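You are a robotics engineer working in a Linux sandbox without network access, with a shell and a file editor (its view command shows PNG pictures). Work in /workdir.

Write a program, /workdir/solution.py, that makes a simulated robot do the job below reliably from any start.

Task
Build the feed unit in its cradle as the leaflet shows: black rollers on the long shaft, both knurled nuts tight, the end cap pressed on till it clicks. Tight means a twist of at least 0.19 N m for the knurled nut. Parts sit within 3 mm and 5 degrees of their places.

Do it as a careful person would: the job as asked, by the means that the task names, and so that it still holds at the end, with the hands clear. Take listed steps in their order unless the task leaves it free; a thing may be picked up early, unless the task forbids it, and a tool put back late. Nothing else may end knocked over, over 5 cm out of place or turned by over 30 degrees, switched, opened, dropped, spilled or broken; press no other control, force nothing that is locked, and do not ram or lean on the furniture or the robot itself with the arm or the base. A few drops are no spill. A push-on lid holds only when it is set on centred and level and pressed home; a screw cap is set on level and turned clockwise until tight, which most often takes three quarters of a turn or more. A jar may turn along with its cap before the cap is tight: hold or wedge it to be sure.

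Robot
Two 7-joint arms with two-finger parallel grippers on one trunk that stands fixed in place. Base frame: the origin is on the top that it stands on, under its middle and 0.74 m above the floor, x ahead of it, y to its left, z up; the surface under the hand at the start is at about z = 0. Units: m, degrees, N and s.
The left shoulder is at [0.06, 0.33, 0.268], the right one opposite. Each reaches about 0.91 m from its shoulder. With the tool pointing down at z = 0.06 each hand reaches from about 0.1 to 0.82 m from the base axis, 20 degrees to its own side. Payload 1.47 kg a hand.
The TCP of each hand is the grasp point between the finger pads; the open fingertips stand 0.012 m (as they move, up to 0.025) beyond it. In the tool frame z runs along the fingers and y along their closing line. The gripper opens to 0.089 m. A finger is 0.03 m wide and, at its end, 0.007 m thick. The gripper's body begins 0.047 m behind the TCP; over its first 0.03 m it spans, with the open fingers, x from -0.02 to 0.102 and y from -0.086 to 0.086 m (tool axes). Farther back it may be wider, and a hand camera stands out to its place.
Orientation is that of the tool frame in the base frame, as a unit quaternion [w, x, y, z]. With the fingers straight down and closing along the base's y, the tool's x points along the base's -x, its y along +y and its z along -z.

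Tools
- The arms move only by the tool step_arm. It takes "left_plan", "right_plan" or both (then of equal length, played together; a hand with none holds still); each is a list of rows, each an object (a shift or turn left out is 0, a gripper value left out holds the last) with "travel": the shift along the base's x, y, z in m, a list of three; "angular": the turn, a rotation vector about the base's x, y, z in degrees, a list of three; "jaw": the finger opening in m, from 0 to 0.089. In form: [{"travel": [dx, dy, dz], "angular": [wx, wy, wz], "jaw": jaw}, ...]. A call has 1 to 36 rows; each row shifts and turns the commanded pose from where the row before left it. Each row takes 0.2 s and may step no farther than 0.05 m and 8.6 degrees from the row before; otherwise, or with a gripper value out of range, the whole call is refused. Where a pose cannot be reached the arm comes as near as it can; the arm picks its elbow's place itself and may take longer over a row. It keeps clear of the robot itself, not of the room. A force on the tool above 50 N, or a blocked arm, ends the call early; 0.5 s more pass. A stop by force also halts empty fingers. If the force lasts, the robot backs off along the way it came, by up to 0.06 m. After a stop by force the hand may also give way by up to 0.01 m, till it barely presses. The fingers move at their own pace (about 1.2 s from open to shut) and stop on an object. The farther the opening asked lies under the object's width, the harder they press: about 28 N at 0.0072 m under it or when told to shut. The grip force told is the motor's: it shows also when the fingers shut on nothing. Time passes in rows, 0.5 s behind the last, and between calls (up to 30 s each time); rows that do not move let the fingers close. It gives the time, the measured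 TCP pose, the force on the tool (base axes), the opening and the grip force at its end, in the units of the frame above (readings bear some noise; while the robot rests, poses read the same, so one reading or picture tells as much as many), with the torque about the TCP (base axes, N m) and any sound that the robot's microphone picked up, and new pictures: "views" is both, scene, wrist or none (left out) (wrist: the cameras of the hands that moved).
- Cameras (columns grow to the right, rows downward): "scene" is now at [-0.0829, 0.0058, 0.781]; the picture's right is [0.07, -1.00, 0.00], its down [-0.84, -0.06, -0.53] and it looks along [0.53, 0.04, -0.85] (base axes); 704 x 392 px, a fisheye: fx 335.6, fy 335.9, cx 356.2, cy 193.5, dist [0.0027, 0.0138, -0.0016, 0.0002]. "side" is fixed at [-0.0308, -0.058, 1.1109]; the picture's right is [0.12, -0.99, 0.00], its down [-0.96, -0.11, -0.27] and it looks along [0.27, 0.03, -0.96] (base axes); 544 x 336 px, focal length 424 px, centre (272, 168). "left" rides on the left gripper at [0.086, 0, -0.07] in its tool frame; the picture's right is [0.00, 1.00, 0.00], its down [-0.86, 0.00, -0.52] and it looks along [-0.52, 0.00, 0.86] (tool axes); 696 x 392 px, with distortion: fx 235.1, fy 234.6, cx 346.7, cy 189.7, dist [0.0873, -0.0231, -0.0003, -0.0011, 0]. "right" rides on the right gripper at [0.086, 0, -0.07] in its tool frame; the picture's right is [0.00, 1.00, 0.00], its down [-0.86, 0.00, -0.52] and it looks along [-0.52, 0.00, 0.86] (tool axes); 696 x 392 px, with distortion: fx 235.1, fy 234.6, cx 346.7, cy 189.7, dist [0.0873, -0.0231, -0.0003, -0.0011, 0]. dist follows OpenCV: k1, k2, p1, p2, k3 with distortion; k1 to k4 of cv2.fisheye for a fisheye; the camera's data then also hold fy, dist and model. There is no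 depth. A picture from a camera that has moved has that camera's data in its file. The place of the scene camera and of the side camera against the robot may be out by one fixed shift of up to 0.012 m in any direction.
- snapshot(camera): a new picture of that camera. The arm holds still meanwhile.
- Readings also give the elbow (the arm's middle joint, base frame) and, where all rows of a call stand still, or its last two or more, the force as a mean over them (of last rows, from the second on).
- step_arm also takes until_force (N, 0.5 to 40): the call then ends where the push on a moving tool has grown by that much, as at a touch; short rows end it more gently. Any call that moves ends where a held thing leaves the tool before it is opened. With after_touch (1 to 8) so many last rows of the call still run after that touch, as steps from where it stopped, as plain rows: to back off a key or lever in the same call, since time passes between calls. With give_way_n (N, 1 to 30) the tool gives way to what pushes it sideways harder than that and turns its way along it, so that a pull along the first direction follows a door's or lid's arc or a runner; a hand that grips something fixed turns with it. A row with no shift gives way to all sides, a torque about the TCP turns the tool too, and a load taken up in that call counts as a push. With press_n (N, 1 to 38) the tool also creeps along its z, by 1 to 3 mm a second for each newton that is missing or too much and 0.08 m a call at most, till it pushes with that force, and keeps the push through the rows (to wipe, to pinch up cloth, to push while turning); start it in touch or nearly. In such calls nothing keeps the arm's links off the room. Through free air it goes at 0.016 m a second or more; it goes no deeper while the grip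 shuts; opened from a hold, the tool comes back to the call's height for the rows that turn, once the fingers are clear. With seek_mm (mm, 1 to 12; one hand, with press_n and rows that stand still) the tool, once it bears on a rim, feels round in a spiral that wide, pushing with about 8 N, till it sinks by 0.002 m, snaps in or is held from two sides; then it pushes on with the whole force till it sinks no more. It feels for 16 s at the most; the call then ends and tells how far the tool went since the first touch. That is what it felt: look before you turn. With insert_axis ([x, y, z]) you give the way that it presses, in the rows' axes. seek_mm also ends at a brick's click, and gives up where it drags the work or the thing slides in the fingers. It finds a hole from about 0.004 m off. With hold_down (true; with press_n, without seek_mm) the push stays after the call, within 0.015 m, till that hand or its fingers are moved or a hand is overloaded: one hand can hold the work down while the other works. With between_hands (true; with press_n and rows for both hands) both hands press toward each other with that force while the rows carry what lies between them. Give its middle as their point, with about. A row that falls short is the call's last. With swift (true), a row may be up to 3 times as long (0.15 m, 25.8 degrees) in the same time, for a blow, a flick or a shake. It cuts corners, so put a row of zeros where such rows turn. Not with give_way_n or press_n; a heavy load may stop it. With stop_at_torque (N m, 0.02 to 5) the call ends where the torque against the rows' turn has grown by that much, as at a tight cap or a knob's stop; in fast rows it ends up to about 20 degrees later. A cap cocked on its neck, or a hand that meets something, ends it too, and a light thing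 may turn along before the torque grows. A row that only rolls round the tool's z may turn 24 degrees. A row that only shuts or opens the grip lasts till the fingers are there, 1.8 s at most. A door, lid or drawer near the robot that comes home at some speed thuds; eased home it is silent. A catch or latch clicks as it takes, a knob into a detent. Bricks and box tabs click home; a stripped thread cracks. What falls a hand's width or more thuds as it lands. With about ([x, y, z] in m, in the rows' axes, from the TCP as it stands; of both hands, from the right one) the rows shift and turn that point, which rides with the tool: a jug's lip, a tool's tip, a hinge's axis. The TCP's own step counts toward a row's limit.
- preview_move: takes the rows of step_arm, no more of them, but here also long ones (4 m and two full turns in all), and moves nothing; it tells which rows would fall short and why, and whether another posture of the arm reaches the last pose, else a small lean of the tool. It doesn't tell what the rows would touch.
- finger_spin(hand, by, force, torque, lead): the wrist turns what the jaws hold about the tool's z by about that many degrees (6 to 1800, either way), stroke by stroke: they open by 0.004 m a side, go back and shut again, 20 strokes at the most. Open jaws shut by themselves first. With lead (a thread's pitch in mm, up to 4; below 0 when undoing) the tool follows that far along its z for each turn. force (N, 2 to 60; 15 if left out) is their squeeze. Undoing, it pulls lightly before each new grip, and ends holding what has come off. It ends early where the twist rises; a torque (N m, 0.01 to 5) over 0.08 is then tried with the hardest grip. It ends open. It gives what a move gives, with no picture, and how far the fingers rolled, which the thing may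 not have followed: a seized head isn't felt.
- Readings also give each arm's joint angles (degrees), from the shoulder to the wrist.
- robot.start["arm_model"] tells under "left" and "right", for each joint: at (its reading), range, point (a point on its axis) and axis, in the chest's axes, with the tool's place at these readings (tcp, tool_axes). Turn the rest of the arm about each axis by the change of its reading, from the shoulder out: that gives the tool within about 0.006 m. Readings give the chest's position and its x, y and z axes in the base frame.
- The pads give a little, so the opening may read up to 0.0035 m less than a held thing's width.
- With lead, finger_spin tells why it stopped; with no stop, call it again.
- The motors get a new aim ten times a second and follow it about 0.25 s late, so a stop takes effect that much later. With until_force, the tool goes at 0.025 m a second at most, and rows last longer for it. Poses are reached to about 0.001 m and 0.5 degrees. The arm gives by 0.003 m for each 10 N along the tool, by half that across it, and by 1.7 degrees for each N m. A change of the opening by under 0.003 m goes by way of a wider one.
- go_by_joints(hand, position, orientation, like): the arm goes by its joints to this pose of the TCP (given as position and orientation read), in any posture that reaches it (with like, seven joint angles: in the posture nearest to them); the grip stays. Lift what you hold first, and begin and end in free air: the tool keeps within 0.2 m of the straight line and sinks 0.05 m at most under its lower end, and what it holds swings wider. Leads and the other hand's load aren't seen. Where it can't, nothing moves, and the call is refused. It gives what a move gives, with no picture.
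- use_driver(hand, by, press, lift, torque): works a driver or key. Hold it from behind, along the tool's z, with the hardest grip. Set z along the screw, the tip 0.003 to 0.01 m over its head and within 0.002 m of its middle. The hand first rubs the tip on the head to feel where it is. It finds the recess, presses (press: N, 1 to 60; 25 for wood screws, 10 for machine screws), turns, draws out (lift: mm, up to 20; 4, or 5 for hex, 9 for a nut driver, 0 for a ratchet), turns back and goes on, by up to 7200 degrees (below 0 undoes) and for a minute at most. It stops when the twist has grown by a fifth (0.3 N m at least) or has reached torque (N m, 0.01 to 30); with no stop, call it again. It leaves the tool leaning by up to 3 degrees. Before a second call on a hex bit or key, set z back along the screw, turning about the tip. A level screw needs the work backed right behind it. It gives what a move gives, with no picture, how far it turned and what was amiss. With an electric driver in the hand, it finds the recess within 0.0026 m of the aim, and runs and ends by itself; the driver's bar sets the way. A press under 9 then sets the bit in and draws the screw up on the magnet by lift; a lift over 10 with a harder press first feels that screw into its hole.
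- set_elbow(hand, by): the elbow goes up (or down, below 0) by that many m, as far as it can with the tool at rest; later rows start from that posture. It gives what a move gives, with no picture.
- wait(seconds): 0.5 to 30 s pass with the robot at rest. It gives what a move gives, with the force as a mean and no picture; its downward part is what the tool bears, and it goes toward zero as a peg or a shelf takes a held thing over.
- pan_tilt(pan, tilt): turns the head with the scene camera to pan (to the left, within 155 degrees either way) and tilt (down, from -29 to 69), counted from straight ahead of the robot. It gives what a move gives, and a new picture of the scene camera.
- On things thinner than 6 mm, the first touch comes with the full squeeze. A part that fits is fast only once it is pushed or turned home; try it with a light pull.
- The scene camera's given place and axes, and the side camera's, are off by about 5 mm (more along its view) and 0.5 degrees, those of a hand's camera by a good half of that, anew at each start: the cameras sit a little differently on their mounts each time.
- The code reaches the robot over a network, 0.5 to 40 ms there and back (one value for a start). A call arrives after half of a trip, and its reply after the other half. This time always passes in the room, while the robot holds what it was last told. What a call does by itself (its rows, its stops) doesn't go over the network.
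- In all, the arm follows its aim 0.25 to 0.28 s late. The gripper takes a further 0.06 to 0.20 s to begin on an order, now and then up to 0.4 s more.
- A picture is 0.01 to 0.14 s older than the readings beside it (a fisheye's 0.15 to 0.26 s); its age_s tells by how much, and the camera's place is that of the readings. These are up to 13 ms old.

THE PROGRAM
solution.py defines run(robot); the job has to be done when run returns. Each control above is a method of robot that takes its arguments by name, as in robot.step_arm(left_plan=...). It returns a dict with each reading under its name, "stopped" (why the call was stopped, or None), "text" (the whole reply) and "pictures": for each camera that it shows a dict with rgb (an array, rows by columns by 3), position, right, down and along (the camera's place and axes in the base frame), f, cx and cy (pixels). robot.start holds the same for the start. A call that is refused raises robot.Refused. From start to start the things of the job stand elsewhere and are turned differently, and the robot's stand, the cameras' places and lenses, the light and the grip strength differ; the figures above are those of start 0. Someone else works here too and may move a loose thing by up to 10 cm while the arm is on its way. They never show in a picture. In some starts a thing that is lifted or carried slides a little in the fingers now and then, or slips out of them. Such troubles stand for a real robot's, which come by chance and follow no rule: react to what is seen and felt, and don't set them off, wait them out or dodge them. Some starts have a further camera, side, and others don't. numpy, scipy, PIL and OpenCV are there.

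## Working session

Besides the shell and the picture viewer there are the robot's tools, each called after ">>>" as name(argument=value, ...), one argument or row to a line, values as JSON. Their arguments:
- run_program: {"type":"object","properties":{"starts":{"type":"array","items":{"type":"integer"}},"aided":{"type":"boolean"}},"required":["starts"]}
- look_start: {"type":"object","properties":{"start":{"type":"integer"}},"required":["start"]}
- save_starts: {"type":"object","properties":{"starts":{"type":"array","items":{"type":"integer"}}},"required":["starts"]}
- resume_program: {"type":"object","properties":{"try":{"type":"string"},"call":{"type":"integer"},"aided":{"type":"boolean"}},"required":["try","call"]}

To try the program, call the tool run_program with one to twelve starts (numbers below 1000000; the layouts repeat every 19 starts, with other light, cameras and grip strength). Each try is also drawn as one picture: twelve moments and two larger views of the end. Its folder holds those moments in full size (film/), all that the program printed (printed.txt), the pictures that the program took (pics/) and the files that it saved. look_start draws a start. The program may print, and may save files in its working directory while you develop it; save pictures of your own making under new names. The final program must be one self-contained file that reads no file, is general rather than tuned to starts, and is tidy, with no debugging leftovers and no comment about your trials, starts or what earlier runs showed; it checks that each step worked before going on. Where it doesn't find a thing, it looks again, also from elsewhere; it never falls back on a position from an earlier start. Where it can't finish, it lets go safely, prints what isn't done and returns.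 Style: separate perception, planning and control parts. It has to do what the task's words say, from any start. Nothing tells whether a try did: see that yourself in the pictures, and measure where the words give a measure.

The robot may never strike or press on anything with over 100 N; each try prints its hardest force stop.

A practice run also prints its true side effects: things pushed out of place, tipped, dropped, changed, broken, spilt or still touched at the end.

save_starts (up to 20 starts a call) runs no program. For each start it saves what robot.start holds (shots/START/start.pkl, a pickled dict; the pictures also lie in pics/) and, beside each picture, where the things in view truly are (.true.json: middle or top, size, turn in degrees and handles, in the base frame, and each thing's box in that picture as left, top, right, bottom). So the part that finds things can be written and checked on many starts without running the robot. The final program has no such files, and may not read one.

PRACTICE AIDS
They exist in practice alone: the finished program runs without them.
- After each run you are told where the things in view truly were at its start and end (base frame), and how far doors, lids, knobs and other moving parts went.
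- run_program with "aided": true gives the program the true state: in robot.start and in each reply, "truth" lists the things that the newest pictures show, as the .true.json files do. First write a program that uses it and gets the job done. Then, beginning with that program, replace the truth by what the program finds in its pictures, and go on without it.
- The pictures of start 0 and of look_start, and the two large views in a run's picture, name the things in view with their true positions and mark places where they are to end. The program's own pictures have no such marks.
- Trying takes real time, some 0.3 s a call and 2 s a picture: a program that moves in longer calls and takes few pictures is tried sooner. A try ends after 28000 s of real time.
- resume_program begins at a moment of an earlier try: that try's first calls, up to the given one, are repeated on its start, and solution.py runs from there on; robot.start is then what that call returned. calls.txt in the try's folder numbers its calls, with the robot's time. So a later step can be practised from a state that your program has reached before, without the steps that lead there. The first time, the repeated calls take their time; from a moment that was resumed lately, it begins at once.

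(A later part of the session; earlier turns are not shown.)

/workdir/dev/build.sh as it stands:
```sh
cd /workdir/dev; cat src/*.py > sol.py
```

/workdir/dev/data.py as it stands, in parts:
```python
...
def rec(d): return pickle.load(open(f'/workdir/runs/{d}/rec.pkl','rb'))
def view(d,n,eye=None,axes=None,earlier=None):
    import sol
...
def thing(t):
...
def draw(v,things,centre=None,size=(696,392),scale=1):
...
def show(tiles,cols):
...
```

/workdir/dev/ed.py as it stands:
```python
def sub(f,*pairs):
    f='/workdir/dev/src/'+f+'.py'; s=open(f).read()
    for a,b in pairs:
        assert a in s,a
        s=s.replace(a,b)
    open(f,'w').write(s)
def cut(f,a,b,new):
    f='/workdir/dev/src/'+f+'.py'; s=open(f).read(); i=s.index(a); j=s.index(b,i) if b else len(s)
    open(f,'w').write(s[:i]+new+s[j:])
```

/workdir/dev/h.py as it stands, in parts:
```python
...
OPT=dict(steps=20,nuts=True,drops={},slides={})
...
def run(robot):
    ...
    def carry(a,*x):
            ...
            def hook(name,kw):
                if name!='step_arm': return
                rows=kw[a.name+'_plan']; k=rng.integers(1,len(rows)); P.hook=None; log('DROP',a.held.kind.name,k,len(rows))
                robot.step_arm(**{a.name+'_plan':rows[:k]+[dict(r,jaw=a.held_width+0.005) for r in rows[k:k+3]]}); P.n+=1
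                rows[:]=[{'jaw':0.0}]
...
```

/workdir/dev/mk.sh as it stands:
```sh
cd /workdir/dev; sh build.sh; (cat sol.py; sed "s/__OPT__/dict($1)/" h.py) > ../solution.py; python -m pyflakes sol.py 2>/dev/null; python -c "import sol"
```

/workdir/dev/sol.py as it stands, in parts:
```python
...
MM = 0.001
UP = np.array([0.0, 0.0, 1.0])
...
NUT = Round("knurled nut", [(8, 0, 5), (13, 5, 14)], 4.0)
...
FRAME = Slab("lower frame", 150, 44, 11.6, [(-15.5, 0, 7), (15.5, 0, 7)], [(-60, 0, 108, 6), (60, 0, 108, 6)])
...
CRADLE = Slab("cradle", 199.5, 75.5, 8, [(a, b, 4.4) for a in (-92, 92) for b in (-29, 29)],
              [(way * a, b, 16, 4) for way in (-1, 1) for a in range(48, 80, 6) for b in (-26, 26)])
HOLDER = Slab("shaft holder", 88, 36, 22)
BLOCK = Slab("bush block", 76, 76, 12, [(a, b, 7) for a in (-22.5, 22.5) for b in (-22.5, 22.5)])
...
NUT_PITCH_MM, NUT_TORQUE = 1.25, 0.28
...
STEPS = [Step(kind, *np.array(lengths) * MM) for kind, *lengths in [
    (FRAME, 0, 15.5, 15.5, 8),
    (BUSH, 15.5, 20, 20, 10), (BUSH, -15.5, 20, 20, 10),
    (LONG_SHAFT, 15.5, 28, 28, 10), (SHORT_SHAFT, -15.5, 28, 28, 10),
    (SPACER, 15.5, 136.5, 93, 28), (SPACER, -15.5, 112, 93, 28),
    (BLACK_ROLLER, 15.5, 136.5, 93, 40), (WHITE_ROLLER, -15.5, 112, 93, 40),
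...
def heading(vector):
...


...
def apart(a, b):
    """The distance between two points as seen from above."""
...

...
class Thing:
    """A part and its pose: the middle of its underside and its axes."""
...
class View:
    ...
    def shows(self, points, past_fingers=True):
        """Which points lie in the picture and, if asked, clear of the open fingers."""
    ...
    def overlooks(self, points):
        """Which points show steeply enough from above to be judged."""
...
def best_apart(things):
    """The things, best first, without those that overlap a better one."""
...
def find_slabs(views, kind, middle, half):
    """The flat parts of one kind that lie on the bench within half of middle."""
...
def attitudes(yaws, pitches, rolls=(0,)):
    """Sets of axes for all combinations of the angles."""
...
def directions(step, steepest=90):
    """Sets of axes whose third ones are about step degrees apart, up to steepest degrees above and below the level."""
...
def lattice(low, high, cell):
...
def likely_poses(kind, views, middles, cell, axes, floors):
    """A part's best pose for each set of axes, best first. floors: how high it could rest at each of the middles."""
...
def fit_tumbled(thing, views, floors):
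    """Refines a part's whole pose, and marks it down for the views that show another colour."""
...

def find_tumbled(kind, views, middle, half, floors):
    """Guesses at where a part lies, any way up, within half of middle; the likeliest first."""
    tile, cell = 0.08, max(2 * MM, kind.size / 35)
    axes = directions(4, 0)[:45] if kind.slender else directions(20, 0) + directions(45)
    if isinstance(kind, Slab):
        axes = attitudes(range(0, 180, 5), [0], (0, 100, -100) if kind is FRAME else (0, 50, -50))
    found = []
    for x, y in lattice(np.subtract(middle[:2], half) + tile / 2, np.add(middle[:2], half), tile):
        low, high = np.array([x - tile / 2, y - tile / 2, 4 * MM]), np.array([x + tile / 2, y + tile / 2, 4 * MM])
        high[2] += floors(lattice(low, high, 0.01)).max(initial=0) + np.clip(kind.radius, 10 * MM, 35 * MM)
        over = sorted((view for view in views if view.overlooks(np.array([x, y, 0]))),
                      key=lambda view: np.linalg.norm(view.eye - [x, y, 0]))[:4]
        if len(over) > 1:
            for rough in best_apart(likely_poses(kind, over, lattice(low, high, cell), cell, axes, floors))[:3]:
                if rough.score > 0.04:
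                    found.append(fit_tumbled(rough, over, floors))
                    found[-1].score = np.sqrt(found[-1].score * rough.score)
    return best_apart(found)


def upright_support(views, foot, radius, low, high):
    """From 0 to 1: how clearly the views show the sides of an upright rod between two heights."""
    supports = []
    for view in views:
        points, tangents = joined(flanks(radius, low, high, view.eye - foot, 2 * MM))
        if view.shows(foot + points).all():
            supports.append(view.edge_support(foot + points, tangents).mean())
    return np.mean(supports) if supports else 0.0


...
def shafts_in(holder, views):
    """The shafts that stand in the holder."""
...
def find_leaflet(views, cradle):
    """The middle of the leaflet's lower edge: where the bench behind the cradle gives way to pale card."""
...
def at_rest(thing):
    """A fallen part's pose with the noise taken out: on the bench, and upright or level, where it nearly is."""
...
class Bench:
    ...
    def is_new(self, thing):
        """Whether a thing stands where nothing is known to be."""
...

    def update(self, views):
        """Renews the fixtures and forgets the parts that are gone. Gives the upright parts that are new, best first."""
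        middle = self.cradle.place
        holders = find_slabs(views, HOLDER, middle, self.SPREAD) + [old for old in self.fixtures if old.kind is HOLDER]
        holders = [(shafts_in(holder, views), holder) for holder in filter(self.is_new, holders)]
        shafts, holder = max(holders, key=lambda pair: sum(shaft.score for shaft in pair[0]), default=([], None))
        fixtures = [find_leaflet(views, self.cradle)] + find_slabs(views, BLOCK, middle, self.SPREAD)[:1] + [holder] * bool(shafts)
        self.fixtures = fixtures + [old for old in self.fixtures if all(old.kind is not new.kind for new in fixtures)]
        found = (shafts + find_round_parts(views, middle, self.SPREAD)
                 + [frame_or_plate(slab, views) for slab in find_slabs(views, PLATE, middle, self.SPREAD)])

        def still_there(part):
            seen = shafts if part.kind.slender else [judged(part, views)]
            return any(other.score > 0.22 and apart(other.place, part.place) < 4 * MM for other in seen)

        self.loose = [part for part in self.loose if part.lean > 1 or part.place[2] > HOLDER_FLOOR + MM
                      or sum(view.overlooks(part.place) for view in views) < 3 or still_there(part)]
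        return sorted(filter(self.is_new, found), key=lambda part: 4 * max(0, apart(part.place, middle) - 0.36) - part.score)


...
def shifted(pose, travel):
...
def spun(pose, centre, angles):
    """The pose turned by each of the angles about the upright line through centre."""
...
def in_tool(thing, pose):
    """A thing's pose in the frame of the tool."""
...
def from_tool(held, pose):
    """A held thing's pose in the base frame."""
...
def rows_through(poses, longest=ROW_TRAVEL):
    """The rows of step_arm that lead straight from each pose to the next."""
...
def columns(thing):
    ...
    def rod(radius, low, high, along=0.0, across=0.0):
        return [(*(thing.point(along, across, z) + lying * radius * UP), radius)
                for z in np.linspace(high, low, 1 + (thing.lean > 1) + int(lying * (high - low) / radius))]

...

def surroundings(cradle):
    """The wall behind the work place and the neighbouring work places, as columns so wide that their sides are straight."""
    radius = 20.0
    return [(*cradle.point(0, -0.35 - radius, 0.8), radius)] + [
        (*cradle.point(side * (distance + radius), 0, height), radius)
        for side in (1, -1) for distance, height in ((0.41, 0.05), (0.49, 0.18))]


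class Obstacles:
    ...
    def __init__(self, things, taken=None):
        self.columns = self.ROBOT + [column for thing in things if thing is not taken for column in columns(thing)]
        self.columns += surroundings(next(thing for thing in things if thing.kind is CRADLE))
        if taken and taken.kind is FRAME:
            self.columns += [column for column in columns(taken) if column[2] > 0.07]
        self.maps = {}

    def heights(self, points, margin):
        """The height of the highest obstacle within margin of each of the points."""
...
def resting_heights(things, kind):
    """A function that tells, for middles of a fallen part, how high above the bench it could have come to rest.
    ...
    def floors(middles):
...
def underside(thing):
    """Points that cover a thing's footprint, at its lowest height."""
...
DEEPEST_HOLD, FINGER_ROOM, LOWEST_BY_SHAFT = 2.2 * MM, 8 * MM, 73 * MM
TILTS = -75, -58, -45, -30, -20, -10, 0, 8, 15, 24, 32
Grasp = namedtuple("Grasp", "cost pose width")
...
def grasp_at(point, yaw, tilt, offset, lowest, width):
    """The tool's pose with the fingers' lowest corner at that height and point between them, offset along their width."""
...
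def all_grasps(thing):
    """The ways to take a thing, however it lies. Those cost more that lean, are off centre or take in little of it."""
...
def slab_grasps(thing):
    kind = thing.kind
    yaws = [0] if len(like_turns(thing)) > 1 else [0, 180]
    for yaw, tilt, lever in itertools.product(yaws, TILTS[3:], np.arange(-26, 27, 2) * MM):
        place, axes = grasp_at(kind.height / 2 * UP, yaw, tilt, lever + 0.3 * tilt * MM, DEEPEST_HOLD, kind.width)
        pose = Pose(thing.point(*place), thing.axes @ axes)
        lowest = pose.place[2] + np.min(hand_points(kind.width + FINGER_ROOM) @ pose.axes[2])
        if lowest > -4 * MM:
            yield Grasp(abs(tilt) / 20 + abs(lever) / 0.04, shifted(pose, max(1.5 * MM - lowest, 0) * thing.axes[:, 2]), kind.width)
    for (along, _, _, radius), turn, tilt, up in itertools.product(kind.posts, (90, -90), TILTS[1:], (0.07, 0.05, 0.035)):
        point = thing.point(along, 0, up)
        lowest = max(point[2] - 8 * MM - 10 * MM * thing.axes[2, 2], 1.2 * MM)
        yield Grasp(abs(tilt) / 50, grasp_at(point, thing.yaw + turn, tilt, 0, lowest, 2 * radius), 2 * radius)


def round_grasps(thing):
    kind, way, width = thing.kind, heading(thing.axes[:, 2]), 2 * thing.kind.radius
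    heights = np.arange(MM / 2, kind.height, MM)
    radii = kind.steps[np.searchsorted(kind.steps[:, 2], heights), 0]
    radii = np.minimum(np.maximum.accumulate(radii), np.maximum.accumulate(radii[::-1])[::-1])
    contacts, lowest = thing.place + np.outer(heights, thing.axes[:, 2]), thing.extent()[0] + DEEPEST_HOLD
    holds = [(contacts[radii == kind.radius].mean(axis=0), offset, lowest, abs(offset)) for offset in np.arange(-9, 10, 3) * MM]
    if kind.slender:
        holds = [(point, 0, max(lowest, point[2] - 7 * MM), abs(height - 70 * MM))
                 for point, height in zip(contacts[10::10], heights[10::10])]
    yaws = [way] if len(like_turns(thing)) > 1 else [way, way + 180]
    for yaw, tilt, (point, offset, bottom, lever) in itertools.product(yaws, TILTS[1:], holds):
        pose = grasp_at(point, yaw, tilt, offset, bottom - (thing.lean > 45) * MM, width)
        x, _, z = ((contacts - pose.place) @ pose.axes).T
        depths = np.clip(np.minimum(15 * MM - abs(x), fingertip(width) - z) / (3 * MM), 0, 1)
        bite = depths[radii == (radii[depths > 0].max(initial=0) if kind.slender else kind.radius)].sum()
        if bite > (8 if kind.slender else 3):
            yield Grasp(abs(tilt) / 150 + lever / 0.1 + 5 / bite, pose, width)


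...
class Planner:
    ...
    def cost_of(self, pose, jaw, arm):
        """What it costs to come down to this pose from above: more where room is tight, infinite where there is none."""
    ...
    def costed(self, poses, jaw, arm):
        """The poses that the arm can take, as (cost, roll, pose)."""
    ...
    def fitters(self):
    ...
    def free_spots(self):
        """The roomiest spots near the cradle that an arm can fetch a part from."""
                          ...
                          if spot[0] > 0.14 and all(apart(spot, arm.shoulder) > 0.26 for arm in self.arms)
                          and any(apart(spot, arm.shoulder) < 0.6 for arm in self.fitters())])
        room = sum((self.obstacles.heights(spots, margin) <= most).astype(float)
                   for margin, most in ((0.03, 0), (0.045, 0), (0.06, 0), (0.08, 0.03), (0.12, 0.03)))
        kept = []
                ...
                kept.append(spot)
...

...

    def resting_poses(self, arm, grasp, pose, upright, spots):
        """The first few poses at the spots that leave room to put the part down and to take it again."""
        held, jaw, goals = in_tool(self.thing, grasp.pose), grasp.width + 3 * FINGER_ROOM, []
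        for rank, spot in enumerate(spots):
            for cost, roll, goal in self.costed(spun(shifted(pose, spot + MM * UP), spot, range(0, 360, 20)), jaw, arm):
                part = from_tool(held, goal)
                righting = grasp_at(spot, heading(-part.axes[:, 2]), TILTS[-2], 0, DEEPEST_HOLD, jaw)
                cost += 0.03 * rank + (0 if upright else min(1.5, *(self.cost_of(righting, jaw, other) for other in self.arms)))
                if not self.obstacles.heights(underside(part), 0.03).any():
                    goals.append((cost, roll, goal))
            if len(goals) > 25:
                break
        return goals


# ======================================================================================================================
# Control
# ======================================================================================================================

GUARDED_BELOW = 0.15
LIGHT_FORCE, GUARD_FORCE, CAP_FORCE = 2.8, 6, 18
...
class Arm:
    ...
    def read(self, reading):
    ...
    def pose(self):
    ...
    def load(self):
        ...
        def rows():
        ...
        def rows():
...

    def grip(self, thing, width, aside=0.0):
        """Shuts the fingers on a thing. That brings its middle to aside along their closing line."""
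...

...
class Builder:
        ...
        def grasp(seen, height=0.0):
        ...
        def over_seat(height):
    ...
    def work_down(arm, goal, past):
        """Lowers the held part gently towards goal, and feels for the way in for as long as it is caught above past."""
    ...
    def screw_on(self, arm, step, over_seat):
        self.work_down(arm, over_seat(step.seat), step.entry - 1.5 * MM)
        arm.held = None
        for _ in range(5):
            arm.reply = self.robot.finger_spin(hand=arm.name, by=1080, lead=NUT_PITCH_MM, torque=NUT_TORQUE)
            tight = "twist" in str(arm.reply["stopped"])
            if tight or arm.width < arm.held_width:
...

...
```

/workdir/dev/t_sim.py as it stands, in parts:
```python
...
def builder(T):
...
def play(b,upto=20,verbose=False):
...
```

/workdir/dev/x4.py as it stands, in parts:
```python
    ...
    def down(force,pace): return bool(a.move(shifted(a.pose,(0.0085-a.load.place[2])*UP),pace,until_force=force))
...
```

```bash
cd /workdir; grep -h " fing " runs/026_start61/trace.txt runs/021_start47/trace.txt runs/026_start74/trace.txt runs/024_start67/trace.txt | sed "s/{.*}//" | cut -c1-200; grep -n "finger_spin" runs/026_start61/calls.txt | cut -c1-400; python - <<'E'
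import pickle,numpy as np
np.set_printoptions(precision=3,suppress=True,linewidth=200)
for d,a,b in (('026_start74',826,831),):
    for j in pickle.load(open(f'/workdir/runs/{d}/joints.pkl','rb')):
        if a<=j[0]<=b: print(j)
import re
L=[l for l in open('/workdir/runs/024_start67/trace.txt') if 'shut on nothing' in l]; n=int(L[0].split()[0])
for j in pickle.load(open(f'/workdir/runs/024_start67/joints.pkl','rb')):
    if n-3<=j[0]<=n: print(j)
E
```

```text
844 1376.1 fing r 0  [322.1  34.5 135.2] [0.8, -0.9, -0.5] 0.0388   1080.0
845 1439.6 fing r 0  [321.9  34.9 131. ] [-0.1, -0.2, 0.6] 0.0388   1000.0
846 1507.0 fing r 0  [322.5  34.7 130.6] [-0.4, 0.3, -0.3] 0.0395   289.0
847 1568.4 fing r 0  [322.   35.2 130.5] [-0.6, -0.2, 0.2] 0.0382   570.0
848 1591.0 fing r 0  [322.   35.4 130.5] [0.8, -0.3, 1.0] 0.0383 the twist at the wrist rose to the torque asked for  28.0
871 1687.2 fing r 0  [321.9 -85.3 134.9] [-0.6, -0.2, 0.8] 0.0381   1080.0
872 1749.8 fing r 0  [321.6 -85.6 131.1] [1.5, 0.8, 0.5] 0.0381   1000.0
873 1781.3 fing r 0  [321.8 -85.5 130.4] [-0.3, -0.1, -0.2] 0.0385 the twist at the wrist rose to the torque asked for  85.0
739 1355.9 fing r 0  [ 322.5 -164.5  138.7] [-0.5, -0.2, -0.1] 0.0386   1080.0
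740 1418.4 fing r 0  [ 322.3 -164.7  134.6] [0.1, 0.6, 0.0] 0.0386   1010.0
741 1478.1 fing r 0  [ 322.1 -164.9  132. ] [-0.3, 0.2, 0.2] 0.0386   659.0
742 1538.8 fing r 0  [ 322.2 -164.   130.5] [-0.5, -0.3, -0.3] 0.0385   419.0
743 1592.8 fing r 0  [ 322.1 -165.5  130.8] [-0.2, 0.1, 0.5] 0.0385 the twist at the wrist rose to the torque asked for  238.0
766 1689.0 fing r 0  [ 321.7 -284.8  136.8] [-0.4, 0.1, -0.6] 0.0384   1080.0
767 1749.6 fing r 0  [ 321.7 -284.5  132.2] [0.0, -0.4, 0.7] 0.0384   910.0
768 1793.6 fing r 0  [ 321.6 -283.7  130.8] [0.2, 0.5, 0.2] 0.0375 the twist at the wrist rose to the torque asked for  183.0
804 1198.2 fing r 0  [321.3  34.7 135.4] [0.2, -0.2, -0.2] 0.0383   1000.0
805 1258.9 fing r 0  [321.5  35.1 131.3] [-0.2, -0.3, -0.4] 0.0383   890.0
806 1302.1 fing r 0  [322.   35.1 130.4] [-0.3, 0.6, -0.4] 0.0383 the twist at the wrist rose to the torque asked for  310.0
830 1354.8 fing r 0  [322.2 -88.4 141.8] [-0.2, -0.6, 0.3] 0.0002 the grip shut on nothing thud 250.0
922 1549.3 fing l 0  [321.4 -85.1 136.6] [-0.5, 0.1, -0.1] 0.0402   1030.0
923 1610.2 fing l 0  [321.2 -84.3 133.5] [-0.4, -0.4, 0.1] 0.0402   900.0
924 1691.2 fing l 0  [321.7 -84.8 131. ] [-0.2, -0.9, -1.0] 0.0393   559.0
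925 1750.0 fing l 0  [321.8 -84.8 130.7] [0.1, -0.3, 0.3] 0.0384 the twist at the wrist rose to the torque asked for  476.0
801 1264.5 fing l 0  [322.2  35.5 138.8] [0.8, -0.1, -0.5] 0.0388   1080.0
802 1325.8 fing l 0  [322.6  35.3 136. ] [-0.5, 0.2, -0.5] 0.0388   920.0
803 1386.0 fing l 0  [323.   34.8 133.8] [0.1, 0.0, -0.5] 0.0388   600.0
804 1407.8 fing l 0  [322.7  34.3 133.4] [0.7, 0.8, 0.1] 0.0396 the twist at the wrist rose to the torque asked for  21.0
829 1457.9 fing l 0  [319.5 -81.7 141.4] [0.6, -0.2, -0.1] 0.0 the grip shut on nothing  130.0
986 1748.6 fing r 0  [322.  -85.5 136.4] [0.2, 0.5, -0.3] 0.039   1080.0
987 1811.6 fing r 0  [321.7 -85.3 131.3] [0.1, 0.4, 0.5] 0.0392   1000.0
988 1846.3 fing r 0  [322.6 -85.  130.6] [0.0, 0.3, 0.2] 0.0384 the twist at the wrist rose to the torque asked for  137.0
844:844 1376.1 s finger_spin
845:845 1439.6 s finger_spin
846:846 1507.0 s finger_spin
847:847 1568.4 s finger_spin
848:848 1591.0 s finger_spin
871:871 1687.2 s finger_spin
872:872 1749.8 s finger_spin
873:873 1781.3 s finger_spin
(826, 'right', [27.3, -16.4, 15.8, 147.5, 5.8, 47.6, -51.0], [0.3211, -0.0854, 0.1487], [0.002, 0.709, 0.705, 0.008], [0.0219, -0.3348, 0.563], [0.0, 0.5, 0.1], [0.01, 0.01, -0.03], 0.0259)
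(827, 'right', [27.3, -16.4, 15.7, 147.5, 5.8, 47.5, -51.0], [0.3212, -0.0857, 0.1485], [0.002, 0.71, 0.705, 0.008], [0.0219, -0.3348, 0.563], [-0.5, -0.6, -1.5], [0.01, 0.0, -0.03], 0.0259)
(828, 'right', [27.3, -16.4, 15.7, 147.5, 5.8, 47.5, -51.0], [0.3213, -0.0857, 0.1485], [0.002, 0.71, 0.705, 0.008], [0.0219, -0.3348, 0.563], [0.4, 0.0, -0.7], [0.01, -0.01, 0.0], 0.0259)
(829, 'right', [27.3, -15.7, 15.8, 148.0, 5.7, 46.3, -51.0], [0.3218, -0.0858, 0.1427], [0.002, 0.71, 0.705, 0.008], [0.0225, -0.3326, 0.564], [-0.4, 0.3, 0.0], [0.0, -0.04, 0.03], 0.0254)
(830, 'right', [13.3, -17.3, 29.2, 147.9, 11.7, 47.2, 14.0], [0.3222, -0.0884, 0.1418], [-0.005, 0.986, 0.169, 0.004], [0.0102, -0.3146, 0.5605], [-0.2, -0.6, 0.3], [0.0, -0.02, -0.02], 0.0002)
(831, 'right', [13.5, -19.1, 28.5, 146.5, 12.0, 50.2, 13.6], [0.323, -0.0886, 0.1576], [-0.005, 0.986, 0.169, 0.004], [0.0031, -0.3197, 0.5624], [-0.7, -0.8, 0.1], [0.01, -0.01, -0.02], 0.0002)
(826, 'left', [32.5, 10.1, 26.2, 119.5, -5.6, 51.5, -27.9], [0.3216, -0.0845, 0.1489], [0.0, 0.709, -0.705, 0.0], [0.131, 0.256, 0.5479], [0.7, -0.1, -0.1], [0.03, -0.03, -0.03], 0.026)
(827, 'left', [32.4, 9.9, 26.2, 119.8, -5.5, 51.4, -28.0], [0.3212, -0.0832, 0.1487], [0.0, 0.709, -0.705, 0.0], [0.1286, 0.2588, 0.5465], [0.7, 0.4, 0.9], [-0.01, 0.02, -0.01], 0.026)
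(828, 'left', [32.5, 10.5, 26.1, 120.4, -5.9, 50.0, -27.7], [0.3215, -0.0837, 0.1416], [0.001, 0.709, -0.705, 0.002], [0.1331, 0.2569, 0.546], [1.3, -2.2, -3.7], [-0.15, -0.07, 0.03], 0.026)
(829, 'left', [35.8, 10.2, 22.6, 120.3, -4.4, 50.8, 21.2], [0.3195, -0.0817, 0.1414], [0.001, 0.941, -0.339, -0.006], [0.1276, 0.2544, 0.5473], [0.6, -0.2, -0.1], [-0.03, 0.01, 0.01], 0.0)
```

```bash
cd /workdir; python dev/t_slip.py | awk '/^0/{printf "\n%s",$0;next}{sub(/, \[.*/,""); printf "%s",$0}' | sed 's/  */ /g'
```

```text
013_start10 6 (6, 'long shaft'
015_start0 14 (7, 'long shaft'
015_start12 29 (2, 'belt pulley'
015_start3 20 (4, 'knurled nut'
021_start39 30 (24, 'knurled nut'
021_start42 28 (9, 'long shaft' (24, 'knurled nut'
021_start47 28 (18, 'flanged bush' (20, 'flanged bush'
021_start55 1 (1, 'belt pulley'
022_start45 18 (4, 'lower frame'
022_start50 6 (6, 'lower frame'
022_start55 22 (14, 'short shaft'
024_start57 28 (19, 'white roller' (22, 'flanged bush'
024_start62 14 (13, 'short shaft' (14, 'short shaft'
024_start64 35 (23, 'top plate' (26, 'flanged bush' (28, 'flanged bush'
024_start73 28 (21, 'knurled nut'
025_start58 8 (3, 'knurled nut'
025_start70 9 (2, 'spacer sleeve'
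025_start71 6 (1, 'knurled nut'
026_start58 26 (1, 'white roller'
026_start61 28 (23, 'flanged bush'
026_start71 14 (6, 'flanged bush'
026_start74 30 (13, 'spacer sleeve'
026_start91 16 (10, 'lower frame' (11, 'lower frame' (15, 'lower frame'1418
```

```bash
cd /workdir/dev; python - <<'E'
from ed import *
cut('b_see','def find_tumbled','def upright_support','''def find_tumbled(kind, views, middle, half, floors):
    """Guesses at where a part lies, any way up, within half of middle; the likeliest first."""
    tile, layer, cell = 0.08, 0.036, max(2 * MM, kind.size / 35)
    axes = directions(4, 0)[:45] if kind.slender else directions(20, 0) + directions(45)
    if isinstance(kind, Slab):
        axes = attitudes(range(0, 180, 5), [0], (0, 100, -100) if kind is FRAME else (0, 50, -50))
    found = []
    for corner in lattice(np.subtract(middle[:2], half), np.add(middle[:2], half) - tile / 2, tile):
        highest = floors(lattice([*corner, 4 * MM], [*corner + tile, 4 * MM], 0.01)).max(initial=0)
        for bottom in np.arange(0, highest + MM, layer):
            top = min(bottom + layer, highest + np.clip(kind.radius, 10 * MM, layer))
            middles = lattice([*corner, bottom], [*corner + tile, top], cell) + 4 * MM * UP
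            over = sorted((view for view in views if view.overlooks(middles.mean(axis=0))),
                          key=lambda view: np.linalg.norm(view.eye - middles.mean(axis=0)))[:4]
            for rough in best_apart(likely_poses(kind, over, middles, cell, axes, floors) if len(over) > 1 else [])[:3]:
                if rough.score > 0.04:
                    found.append(fit_tumbled(rough, over, floors))
                    found[-1].score = np.sqrt(found[-1].score * rough.score)
    return best_apart(found)


''')
sub('b_see',('''        middle = self.cradle.place
        holders = find_slabs(views, HOLDER, middle, self.SPREAD) + [old for old in self.fixtures if old.kind is HOLDER]
        holders = [(shafts_in(holder, views), holder) for holder in filter(self.is_new, holders)]
        shafts, holder = max(holders, key=lambda pair: sum(shaft.score for shaft in pair[0]), default=([], None))
        fixtures = [find_leaflet(views, self.cradle)] + find_slabs(views, BLOCK, middle, self.SPREAD)[:1] + [holder] * bool(shafts)
        self.fixtures = fixtures + [old for old in self.fixtures if all(old.kind is not new.kind for new in fixtures)]
''','''        middle = self.cradle.place
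        shafts = [shaft for holder in self.fixtures if holder.kind is HOLDER for shaft in shafts_in(holder, views)]
'''),
('''    def update(self, views):
        """Renews the fixtures and forgets the parts that are gone. Gives the upright parts that are new, best first."""
''','''    def find_fixtures(self, views):
        """Notes where the leaflet, the bush block and the holder with the shafts stand."""
        middle = self.cradle.place
        self.fixtures = [self.cradle, find_leaflet(views, self.cradle)]
        holders, blocks = (list(filter(self.is_new, find_slabs(views, kind, middle, self.SPREAD))) for kind in (HOLDER, BLOCK))
        holders.sort(key=lambda holder: -sum(shaft.score for shaft in shafts_in(holder, views)))
        self.fixtures += holders[:1] + blocks[:1]

    def update(self, views):
        """Forgets the parts that are gone. Gives the upright parts that are new, best first."""
'''))
E
grep -n "first_views\|fixtures" src/*.py
```

```text
src/b_see.py:647:    """What is known to stand on the bench: fixtures and other people's things, the unit so far, and loose parts."""
src/b_see.py:653:        self.fixtures, self.built, self.loose = [self.cradle], [], []
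src/b_see.py:657:        return self.fixtures + self.built + self.loose
src/b_see.py:681:    def find_fixtures(self, views):
src/b_see.py:684:        self.fixtures = [self.cradle, find_leaflet(views, self.cradle)]
src/b_see.py:687:        self.fixtures += holders[:1] + blocks[:1]
src/b_see.py:692:        shafts = [shaft for holder in self.fixtures if holder.kind is HOLDER for shaft in shafts_in(holder, views)]
src/d_act.py:178:        self.arms, self.bench, self.origin, self.first_views = arms, None, np.zeros(3), []
src/d_act.py:225:            self.first_views += views + close
src/d_act.py:230:        for part in self.bench.update(self.first_views):
src/d_act.py:234:                self.bench.fixtures.append(part)
src/d_act.py:245:            view.earlier = next((old for old in self.first_views if np.linalg.norm(old.eye - view.eye) < 4 * MM), None)
src/d_act.py:361:            by_then = self.bench.fixtures + [self.bench.in_place(step) for step in STEPS[:turn]]
```

```bash
cd /workdir/dev; python - <<'E'
from ed import *
cut('b_see','    def find_fixtures','        found = (shafts +','''    def renew(self, fixture):
        """Lists a fixture instead of the known one of its kind, unless that one was seen more clearly."""
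        known = [old for old in self.fixtures if old.kind is fixture.kind]
        if all(fixture.score > 0.9 * old.score for old in known):
            self.fixtures = [old for old in self.fixtures if old not in known] + [fixture]

    def update(self, views):
        """Renews the fixtures and forgets the parts that are gone. Gives the upright parts that are new, best first."""
        middle = self.cradle.place
        for fixture in [find_leaflet(views, self.cradle)] + find_slabs(views, BLOCK, middle, self.SPREAD)[:1]:
            self.renew(fixture)
        holders = [Thing(HOLDER, slab.place, slab.axes, sum(shaft.score for shaft in shafts_in(slab, views)))
                   for slab in find_slabs(views, HOLDER, middle, self.SPREAD) if self.is_new(slab)]
        for holder in best_apart(holders)[:1]:
            self.renew(holder)
        shafts = [shaft for holder in self.fixtures if holder.kind is HOLDER for shaft in shafts_in(holder, views)]
''')
sub('c_plan',
('''    for (along, _, _, radius), turn, tilt, up in itertools.product(kind.posts, (90, -90), TILTS[1:], (0.07, 0.05, 0.035)):
        point = thing.point(along, 0, up)
        lowest = max(point[2] - 8 * MM - 10 * MM * thing.axes[2, 2], 1.2 * MM)
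        yield Grasp(abs(tilt) / 50, grasp_at(point, thing.yaw + turn, tilt, 0, lowest, 2 * radius), 2 * radius)
''','''    for (along, _, _, radius), turn, tilt, up, depth in itertools.product(
            kind.posts, (90, -90), TILTS[1:], (0.07, 0.05, 0.04), (18 * MM, 10 * MM)):
        point = thing.point(along, 0, up)
        depth = min(depth, point[2] - 1.2 * MM)
        yield Grasp(abs(tilt) / 50 + (18 * MM - depth) / (4 * MM),
                    grasp_at(point, thing.yaw + turn, tilt, 0, point[2] - depth, 2 * radius), 2 * radius)
'''),
('''    holds = [(contacts[radii == kind.radius].mean(axis=0), offset, lowest, abs(offset)) for offset in np.arange(-9, 10, 3) * MM]
    if kind.slender:
        holds = [(point, 0, max(lowest, point[2] - 7 * MM), abs(height - 70 * MM))
''','''    widest = contacts[radii == kind.radius].mean(axis=0)
    holds = [(widest, offset, bottom, abs(offset) / 0.1 + (bottom > lowest) / 2) for offset in np.arange(-9, 10, 3) * MM
             for bottom in np.unique(np.maximum(widest[2] - np.array([kind.size, 6 * MM, 2.5 * MM]), lowest))]
    if kind.slender:
        holds = [(point, 0, max(lowest, point[2] - 7 * MM), abs(height - 70 * MM) / 0.1)
'''),
('for yaw, tilt, (point, offset, bottom, lever) in','for yaw, tilt, (point, offset, bottom, cost) in'),
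('abs(tilt) / 150 + lever / 0.1 + 5 / bite','abs(tilt) / 150 + cost + 5 / bite'),
('''                          and any(apart(spot, arm.shoulder) < 0.6 for arm in self.fitters())])
''','''                          and any(apart(spot, arm.shoulder) < 0.6 for arm in self.fitters())
                          and all(apart(spot, failed.place) > 0.045 for arm in self.arms for failed in arm.failed_poses)])
'''),
('''def surroundings(cradle):
    """The wall behind the work place and the neighbouring work places, as columns so wide that their sides are straight."""
    radius = 20.0
    return [(*cradle.point(0, -0.35 - radius, 0.8), radius)] + [
        (*cradle.point(side * (distance + radius), 0, height), radius)
        for side in (1, -1) for distance, height in ((0.41, 0.05), (0.49, 0.18))]
''','''def surroundings(cradle, taken):
    """The wall behind the work place and the neighbouring work places, as columns so wide that their sides are straight.

    A neighbouring place begins only beyond a part that has rolled over there.
    """
    radius, along = 20.0, (taken.middle - cradle.place) @ cradle.axes[:, 0] if taken else 0
    edges = {side: 0.41 if side * along < 0.37 else side * along + 0.08 for side in (1, -1)}
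    return [(*cradle.point(0, -0.35 - radius, 0.8), radius)] + [
        (*cradle.point(side * (edge + farther + radius), 0, height), radius)
        for side, edge in edges.items() for farther, height in ((0, 0.05), (0.08, 0.18))]
'''),
('surroundings(next(thing for thing in things if thing.kind is CRADLE))','surroundings(next(thing for thing in things if thing.kind is CRADLE), taken)'))
sub('d_act',
('''    def grip(self, thing''','''    def roll_to(self, roll):
        """Turns the held part about its own axis while pressing it lightly down."""
        poses = spun(self.pose, self.load.place, np.linspace(0, roll - self.roll, 5))
        self.play(lambda: rows_through(poses), press_n=LIGHT_FORCE, insert_axis=[0, 0, -1])

    def grip(self, thing'''),
('''        self.work_down(arm, over_seat(step.seat), step.entry - 1.5 * MM)
        arm.held = None
        for _ in range(5):
            arm.reply = self.robot.finger_spin(hand=arm.name, by=1080, lead=NUT_PITCH_MM, torque=NUT_TORQUE)
''','''        """Starts the thread with the wrist, before the fingers first open, and then spins the nut down tight."""
        self.work_down(arm, over_seat(step.seat), step.entry - 1.5 * MM)
        for roll in (320, 130):
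            arm.roll_to(roll)
        arm.held = None
        for squeeze in (15, 15, 15, 22, 22, 28, 28, 28):
            arm.reply = self.robot.finger_spin(hand=arm.name, by=1080, force=squeeze, lead=NUT_PITCH_MM, torque=NUT_TORQUE)
'''))
E
sh build.sh; export OMP_NUM_THREADS=1; (python t_rec.py tumb 026_start58:873:1090 026_start71:280 026_start68:831 026_start79:898 026_start91:353 026_start59 026_start61 026_start70 &  python t_sim.py 026_start71:295 026_start68:850 026_start79:777 026_start91:366 026_start91:1204 026_start91:1424; wait)
```

```text
026_start71:295 t5 [fla:L1.6(0>32 x3) h132/10>56/12 0s] fla:L0.5 h132/17>77/19 1s;
026_start68:850 t3 [whi:R2.6(-45>32 x6)] whi:R0.6;
026_start79:777 t5 [end:R1.7(0>0 x-9)] [top:R1.5(0>0 x22)] top:R0.4;
026_start58 873 knurle [352. -64.  15.] 0.18 [291. -91.  15.] 0.15 [277. -69.  13.] 0.12 [ 499. -154.   12.] 0.12 t31
026_start58 1090 knurle [291.  39.  15.] 0.16 [290. -42.  15.] 0.15 [338. -32.  20.] 0.13 [504. -48.  14.] 0.13 t17
026_start71 280 flange [321. -13.  23.] 0.46 [443. 390.   8.] 0.25 [231. -26.  29.] 0.25 [533. 258.  26.] 0.20 t32
026_start68 831 white  [  63. -449.   15.] 0.33 [  -7. -393.   12.] 0.16 [ 29. -28.  15.] 0.13 [31. 15. 17.] 0.13 t35
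026_start79 898 belt p [  86. -584.    7.] 0.27 [ 366. -349.   19.] 0.16 [ 394. -462.   17.] 0.15 [ 372. -476.   20.] 0.15 t32
026_start91 353 lower  [342. -34.  27.] 0.22 [309. -93.  39.] 0.12 [ 394. -303.   26.] 0.12 [ 386. -355.   18.] 0.11 t88
026_start59 276 short  [413.  47.   6.] 0.36 [350. -72.  21.] 0.16 [329. -42.  82.] 0.16 [409.  46.   9.] 0.15 t58
026_start59 404 spacer [221.   6.  17.] 0.25 [148. -65.  19.] 0.20 [ 433. -136.   10.] 0.19 [354.  41.  11.] 0.15 t26
026_start61 371 long s [398.  57.   7.] 0.32 [414.  97.   5.] 0.23 [392.  38.   9.] 0.19 [296.  15.  22.] 0.17 t67
026_start70 351 long s [291. -18.  30.] 0.27 [274. -23.  27.] 0.22 [283. -22.  32.] 0.18 [295. -65.  18.] 0.17 t64
Still running in the background as job /tmp/bash_jobs.1000/68414ce9d241 (pid 9519).
```

```bash
cd /workdir/dev; export OMP_NUM_THREADS=1; python - <<'E'
from data import *
from sol import *
d='026_start58'
r=[r for r in rec(d) if r['who']=='tumb' and r['n']==873][0]
V=[view(d,*v) for v in r['views']]; T=[thing(t) for t in r['things']]
t=Thing(NUT,[.329,-.064,.105])
print([(bool(v.overlooks(t.middle)),bool(v.shows(t.middle)),np.round(v.eye*1000)) for v in V], resting_heights(T,NUT)(t.middle[None]))
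show([draw(v,[t],t.middle,(100,80),3) for v in V],5)
E
cat /tmp/bash_jobs.1000/68414ce9d241/stdout | tail -3
```

```text
[(False, False, array([ 457., -406.,  316.])), (False, True, array([ 327., -405.,  316.])), (True, True, array([ 408., -223.,  316.])), (True, True, array([255.,   9., 317.])), (True, True, array([455., -44., 318.])), (False, True, array([456., 359., 319.])), (False, True, array([325., 357., 318.])), (True, True, array([410., 178., 320.])), (True, True, array([256., -58., 318.])), (False, False, array([458.,  -6., 319.]))] [0.1]
026_start59 404 spacer [221.   6.  17.] 0.25 [148. -65.  19.] 0.20 [ 433. -136.   10.] 0.19 [354.  41.  11.] 0.15 t26
026_start61 371 long s [398.  57.   7.] 0.32 [414.  97.   5.] 0.23 [392.  38.   9.] 0.19 [296.  15.  22.] 0.17 t67
026_start70 351 long s [291. -18.  30.] 0.27 [274. -23.  27.] 0.22 [283. -22.  32.] 0.18 [295. -65.  18.] 0.17 t64
```

View /workdir/pics/m.png

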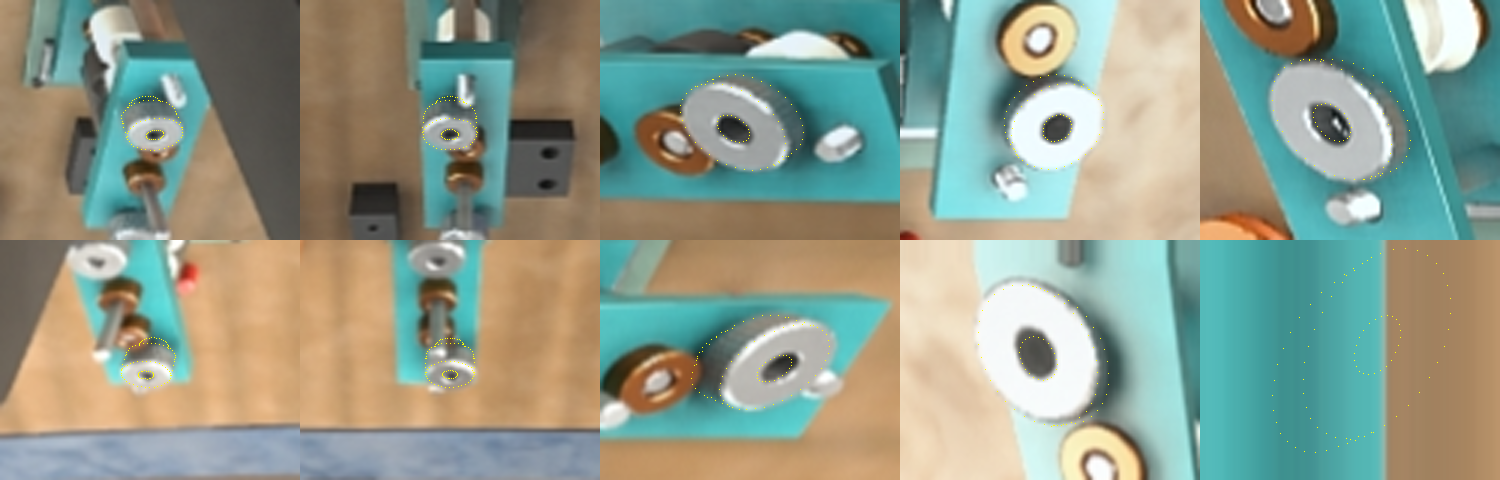

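```bash
cd /workdir/dev; export OMP_NUM_THREADS=1; kill -- -$(cat /tmp/bash_jobs.1000/68414ce9d241/pid); python - <<'E'
from ed import *
sub('b_see',('lattice([*corner, 4 * MM], [*corner + tile, 4 * MM], 0.01)','lattice([*corner, 1], [*corner + tile, 1], 0.01)'))
E
sh build.sh; (timeout 500 python t_rec.py tumb 026_start58:873:1090 026_start71:280 026_start68:831 026_start79:898  026_start59 026_start61 026_start70 026_start74 026_start81 &  timeout 300 python - <<'E'
from t_sim import *
import cProfile,pstats,signal
d='026_start91'; r=[r for r in rec(d) if r['who']=='exam' and r['n']<=366][-1]
b=builder([thing(t) for t in r['things']]+[at_rest(thing(r['seen']))])
def h(*a): raise KeyboardInterrupt
signal.signal(signal.SIGALRM,h); signal.alarm(120)
p=cProfile.Profile()
try: print(show(p.runcall(b.next_plan,STEPS[0])))
except KeyboardInterrupt: pass
pstats.Stats(p).sort_stats('cumtime').print_stats(14)
E
wait) | cut -c1-150
```

```text
end:L1.1(15>15 x9)
         1794443 function calls (1794263 primitive calls) in 1.658 seconds

   Ordered by: cumulative time
   List reduced from 208 to 14 due to restriction <14>

   ncalls  tottime  percall  cumtime  percall filename:lineno(function)
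        1    0.001    0.001    1.658    1.658 /workdir/dev/sol.py:1782(next_plan)
       20    0.005    0.000    1.267    0.063 /workdir/dev/sol.py:1761(is_awkward)
       53    0.001    0.000    1.160    0.022 /workdir/dev/sol.py:1323(costed)
     1872    0.002    0.000    1.136    0.001 /workdir/dev/sol.py:1314(cost_of)
       51    0.000    0.000    1.076    0.021 /workdir/dev/sol.py:1328(starts)
     1045    0.335    0.000    1.040    0.001 /workdir/dev/sol.py:1050(heights)
  568/388    0.000    0.000    1.039    0.003 {built-in method builtins.any}
       16    0.000    0.000    1.015    0.063 /workdir/dev/sol.py:1340(is_handy)
       32    0.000    0.000    1.014    0.032 /workdir/dev/sol.py:1342(<genexpr>)
      498    0.001    0.000    0.924    0.002 /workdir/dev/sol.py:1064(clearance)
      515    0.000    0.000    0.923    0.002 {built-in method builtins.next}
      924    0.001    0.000    0.923    0.001 /workdir/dev/sol.py:1066(<genexpr>)
     1013    0.004    0.000    0.923    0.001 /workdir/dev/sol.py:1060(overlap)
        2    0.000    0.000    0.359    0.179 /workdir/dev/sol.py:1769(best_plan)


026_start58 873 knurle [328. -64. 112.] 0.35 [352. -65.  14.] 0.18 [320. -41. 128.] 0.16 [291. -84.  14.] 0.13 t27
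026_start58 1090 knurle [329. -65. 112.] 0.32 [317. -41. 128.] 0.16 [291.  37.  16.] 0.16 [290. -11.  59.] 0.15 t15
026_start71 280 flange [321. -13.  23.] 0.46 [443. 390.   8.] 0.25 [231. -26.  29.] 0.25 [533. 258.  26.] 0.22 t30
026_start68 831 white  [  63. -449.   15.] 0.33 [  -7. -393.   12.] 0.16 [ 29. -28.  15.] 0.13 [31. 15. 17.] 0.13 t32
026_start79 898 belt p [  86. -584.    7.] 0.27 [ 366. -349.   19.] 0.16 [ 394. -462.   17.] 0.15 [ 372. -476.   20.] 0.15 t34
026_start59 276 short  [413.  47.   6.] 0.36 [350. -72.  21.] 0.16 [329. -42.  82.] 0.16 [409.  46.   9.] 0.15 t60
026_start59 404 spacer [221.   6.  17.] 0.25 [148. -65.  19.] 0.20 [ 433. -136.   10.] 0.19 [ 608. -410.   10.] 0.15 t32
026_start61 371 long s [398.  57.   7.] 0.32 [414.  97.   5.] 0.23 [392.  38.   9.] 0.19 [296.  15.  22.] 0.17 t73
026_start70 351 long s [291. -18.  30.] 0.27 [274. -23.  27.] 0.22 [283. -22.  32.] 0.18 [295. -65.  18.] 0.17 t67
026_start81 393 short  [ 264. -366.   12.] 0.27 [ 281. -357.   15.] 0.23 [ 263. -366.   15.] 0.18 [ 355. -260.   50.] 0.18 t54
```

```bash
cd /workdir/dev; export OMP_NUM_THREADS=1; cat > x6.py <<'E'
from t_sim import *
import cProfile,pstats,signal
for a in sys.argv[1:]:
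    d,n=a.split(':'); r=[r for r in rec(d) if r['who']=='exam' and r['n']<=int(n)][-1]
    f=at_rest(thing(r['seen'])); b=builder([thing(t) for t in r['things']]+[f])
    def h(*a): raise KeyboardInterrupt
    signal.signal(signal.SIGALRM,h); signal.alarm(100)
    p=cProfile.Profile(); t0=time.time()
    try: pl=p.runcall(b.best_plan,[f],STEPS[0]); print(a,pl and (show(pl),in_tool(f,pl.start).place*1000,pl.goal.place*1000),time.time()-t0,len(list(all_grasps(f))))
    except KeyboardInterrupt: pstats.Stats(p).sort_stats('cumtime').print_stats(10)
E
(python x6.py 026_start91:366 026_start91:887 & python x6.py 026_start91:1204 026_start91:1424; wait) | cut -c1-170
```

```text
026_start91:366 ('low:L2.8(32>-58 x-40)', array([-45.32, -60.37,  33.12]), array([427.44, 144.49,  61.23])) 2.6743266582489014 240
         73448154 function calls (73448153 primitive calls) in 99.968 seconds

   Ordered by: cumulative time
   List reduced from 177 to 10 due to restriction <10>

   ncalls  tottime  percall  cumtime  percall filename:lineno(function)
       58    0.140    0.002  198.726    3.426 /workdir/dev/sol.py:1387(resting_poses)
        1    0.000    0.000  100.000  100.000 /workdir/dev/sol.py:1371(plans_to_set_aside)
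    13125    0.537    0.000   68.956    0.005 /workdir/dev/sol.py:1095(underside)
    13148    1.295    0.000   66.689    0.005 /workdir/dev/sol.py:1003(columns)
  2140291   21.353    0.000   65.081    0.000 /workdir/dev/sol.py:1005(rod)
    56026    0.127    0.000   28.092    0.001 /workdir/dev/sol.py:1314(cost_of)
    37047    0.021    0.000   14.827    0.000 /workdir/dev/sol.py:1394(<genexpr>)
  8206538   14.663    0.000   14.663    0.000 /workdir/dev/sol.py:164(point)
     2147    0.027    0.000   14.477    0.007 /workdir/dev/sol.py:1323(costed)


         73440436 function calls in 99.973 seconds

   Ordered by: cumulative time
   List reduced from 185 to 10 due to restriction <10>

   ncalls  tottime  percall  cumtime  percall filename:lineno(function)
        1    0.000    0.000  100.000  100.000 /workdir/dev/sol.py:1769(best_plan)
        1    0.001    0.001   99.943   99.943 /workdir/dev/sol.py:1371(plans_to_set_aside)
       50    0.146    0.003   99.379    1.988 /workdir/dev/sol.py:1387(resting_poses)
    13173    0.542    0.000   69.621    0.005 /workdir/dev/sol.py:1095(underside)
    13196    1.340    0.000   67.311    0.005 /workdir/dev/sol.py:1003(columns)
  2147973   21.658    0.000   65.649    0.000 /workdir/dev/sol.py:1005(rod)
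    52980    0.127    0.000   27.530    0.001 /workdir/dev/sol.py:1314(cost_of)
    39519    0.022    0.000   15.946    0.000 /workdir/dev/sol.py:1394(<genexpr>)
  8313170   14.914    0.000   14.914    0.000 /workdir/dev/sol.py:164(point)


         92234080 function calls (92234079 primitive calls) in 99.964 seconds

   Ordered by: cumulative time
   List reduced from 182 to 10 due to restriction <10>

   ncalls  tottime  percall  cumtime  percall filename:lineno(function)
       86    0.135    0.002  198.601    2.309 /workdir/dev/sol.py:1387(resting_poses)
        1    0.000    0.000  100.000  100.000 /workdir/dev/sol.py:1371(plans_to_set_aside)
    20329    0.439    0.000   71.377    0.004 /workdir/dev/sol.py:1095(underside)
    20352    1.824    0.000   69.271    0.003 /workdir/dev/sol.py:1003(columns)
  3314534   16.123    0.000   67.017    0.000 /workdir/dev/sol.py:1005(rod)
     2780    0.041    0.000   26.699    0.010 /workdir/dev/sol.py:1323(costed)
    46351    0.115    0.000   25.312    0.001 /workdir/dev/sol.py:1314(cost_of)
  3321905    7.201    0.000   19.320    0.000 /workdir/dev/sol.py:154(lean)
```

```bash
cd /workdir/dev; export OMP_NUM_THREADS=1; python - <<'E'
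from ed import *
cut('c_plan','    def resting_poses',None,'''    def resting_poses(self, arm, grasp, pose, upright, spots):
        """The first few poses at the spots that leave room to put the part down and to take it again."""
        held, jaw, goals = in_tool(self.thing, grasp.pose), grasp.width + 3 * FINGER_ROOM, []
        footprint = (underside(from_tool(held, pose)) - pose.place) @ pose.axes

        def is_within(margin, goal):
            return self.obstacles.heights(goal.place + footprint @ goal.axes.T, margin).any()

        for rank, spot in enumerate(spots):
            poses = [goal for goal in spun(shifted(pose, spot + MM * UP), spot, range(0, 360, 20))
                     if not is_within(16 * MM if isinstance(held.kind, Slab) else 0.03, goal)]
            for cost, roll, goal in self.costed(poses, jaw, arm):
                righting = grasp_at(spot, heading(-goal.axes @ held.axes[:, 2]), TILTS[-2], 0, DEEPEST_HOLD, jaw)
                cost += 0 if upright else min(1.5, *(self.cost_of(righting, jaw, other) for other in self.arms))
                goals.append((cost + 0.03 * rank + is_within(0.03, goal), roll, goal))
            if len(goals) > 25:
                break
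        return goals
''')
sub('c_plan',("1 + (thing.lean > 1) + int(","1 + (lying > 0.02) + int("))
E
sh build.sh; (python x6.py 026_start91:366 026_start91:887 & python x6.py 026_start91:1204 026_start91:1424; wait) | cut -c1-170
```

```text
026_start91:366 ('low:L2.8(32>-58 x-40)', array([-45.32, -60.37,  33.12]), array([427.44, 144.49,  61.23])) 0.5505461692810059 240
026_start91:887 ('low:L5.4(24>-58 x-33)', array([-38.87, -60.01,  21.87]), array([432.83, 144.79,  52.59])) 0.5768418312072754 240
026_start91:1204 ('low:L13.1(0>24 x34)', array([ 39.62, -59.99,   2.59]), array([351.42,  17.85,  40.75])) 3.1646430492401123 240
026_start91:1424 ('low:L2.7(0>-20 x-22)', array([-23.57,  60.2 ,  72.65]), array([369.96,   4.99,  77.67])) 5.702664613723755 672
```

```bash
cd /workdir/dev; python - <<'E'
s=open('h.py').read()
s=s.replace("k=rng.integers(1,len(rows)); P.hook=None;","k=rng.integers(max(1,len(rows)-OPT.get('late',99)) if i else 1,len(rows)); P.hook=None;")
s=s.replace("""                robot.step_arm(**{a.name+'_plan':rows[:k]+""","""                if OPT.get('topple') and a.held.kind is FRAME:
                    k=max(2,k//2); a.reply=robot.step_arm(**{a.name+'_plan':rows[:k]}); P.n+=1; k=6
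                    rows[:]=[{'angular':(a.pose.axes[:,1]*8.3).tolist(),'travel':[0,0,.012]}]*0+[{'angular':(a.pose.axes[:,0]*7*np.sign(np.cross(a.pose.axes[:,0],UP)@(a.shoulder-a.pose.place))).tolist(),'travel':[0,0,.005]}]*6+[{}]*3
                robot.step_arm(**{a.name+'_plan':rows[:k]+""")
open('h.py','w').write(s)
E
OMP_NUM_THREADS=1 python t_sim.py 0 3 15 | cut -c1-600; sh mk.sh "only=[0,1,2,13,16,17],topple=1,late=4,drops={0:.7,2:1,17:.7}"
```

```text
0 t12 [bla:R1.1(24>24 x9)] [fla:L1.2(8>8 x1)] [spa:R1.3(8>8 x9)] low:L1.4(0>0 x-12) h123/14>67/16 1s; lon:L0.4 h132/15>44/19 0s; sho:L0.5 h153/15>68/18 0s;
3 t11 [bla:R0.9(8>8 x-0)] [end:R0.9(0>0 x-0)] [knu:R1.2(15>15 x7)] [spa:R1.2(8>8 x9)] [low:R2.1(-20>-20 x-22) h36/12>36/12 0s] low:R1.2(0>0 x-6) h36/14>36/14 0s; fla:R0.5 h121/7>54/11 0s; fla:R0.5 h101/11>54/12 0s; lon:R0.4 h132/16>44/19 0s; sho:R0.5 h153/15>68/16 0s;
15 t13 [whi:R0.9(8>8 x-0)] [whi:R1.0(15>15 x0)] [bel:R0.9(0>0 x0)] [spa:R1.2(8>8 x9)] [bla:R0.9(0>0 x-6)] [spa:R1.3(15>15 x9)] [spa:R1.9(32>32 x9) h99/20>72/19 1s] low:L3.9(0>0 x-16) h64/14>64/14 0s; fla:L0.5 h121/7>101/10 0s; fla:L0.5 h121/7>57/11 0s; lon:L0.4 h132/16>44/17 0s; sho:L0.5 h153/15>68/18 0s;
```

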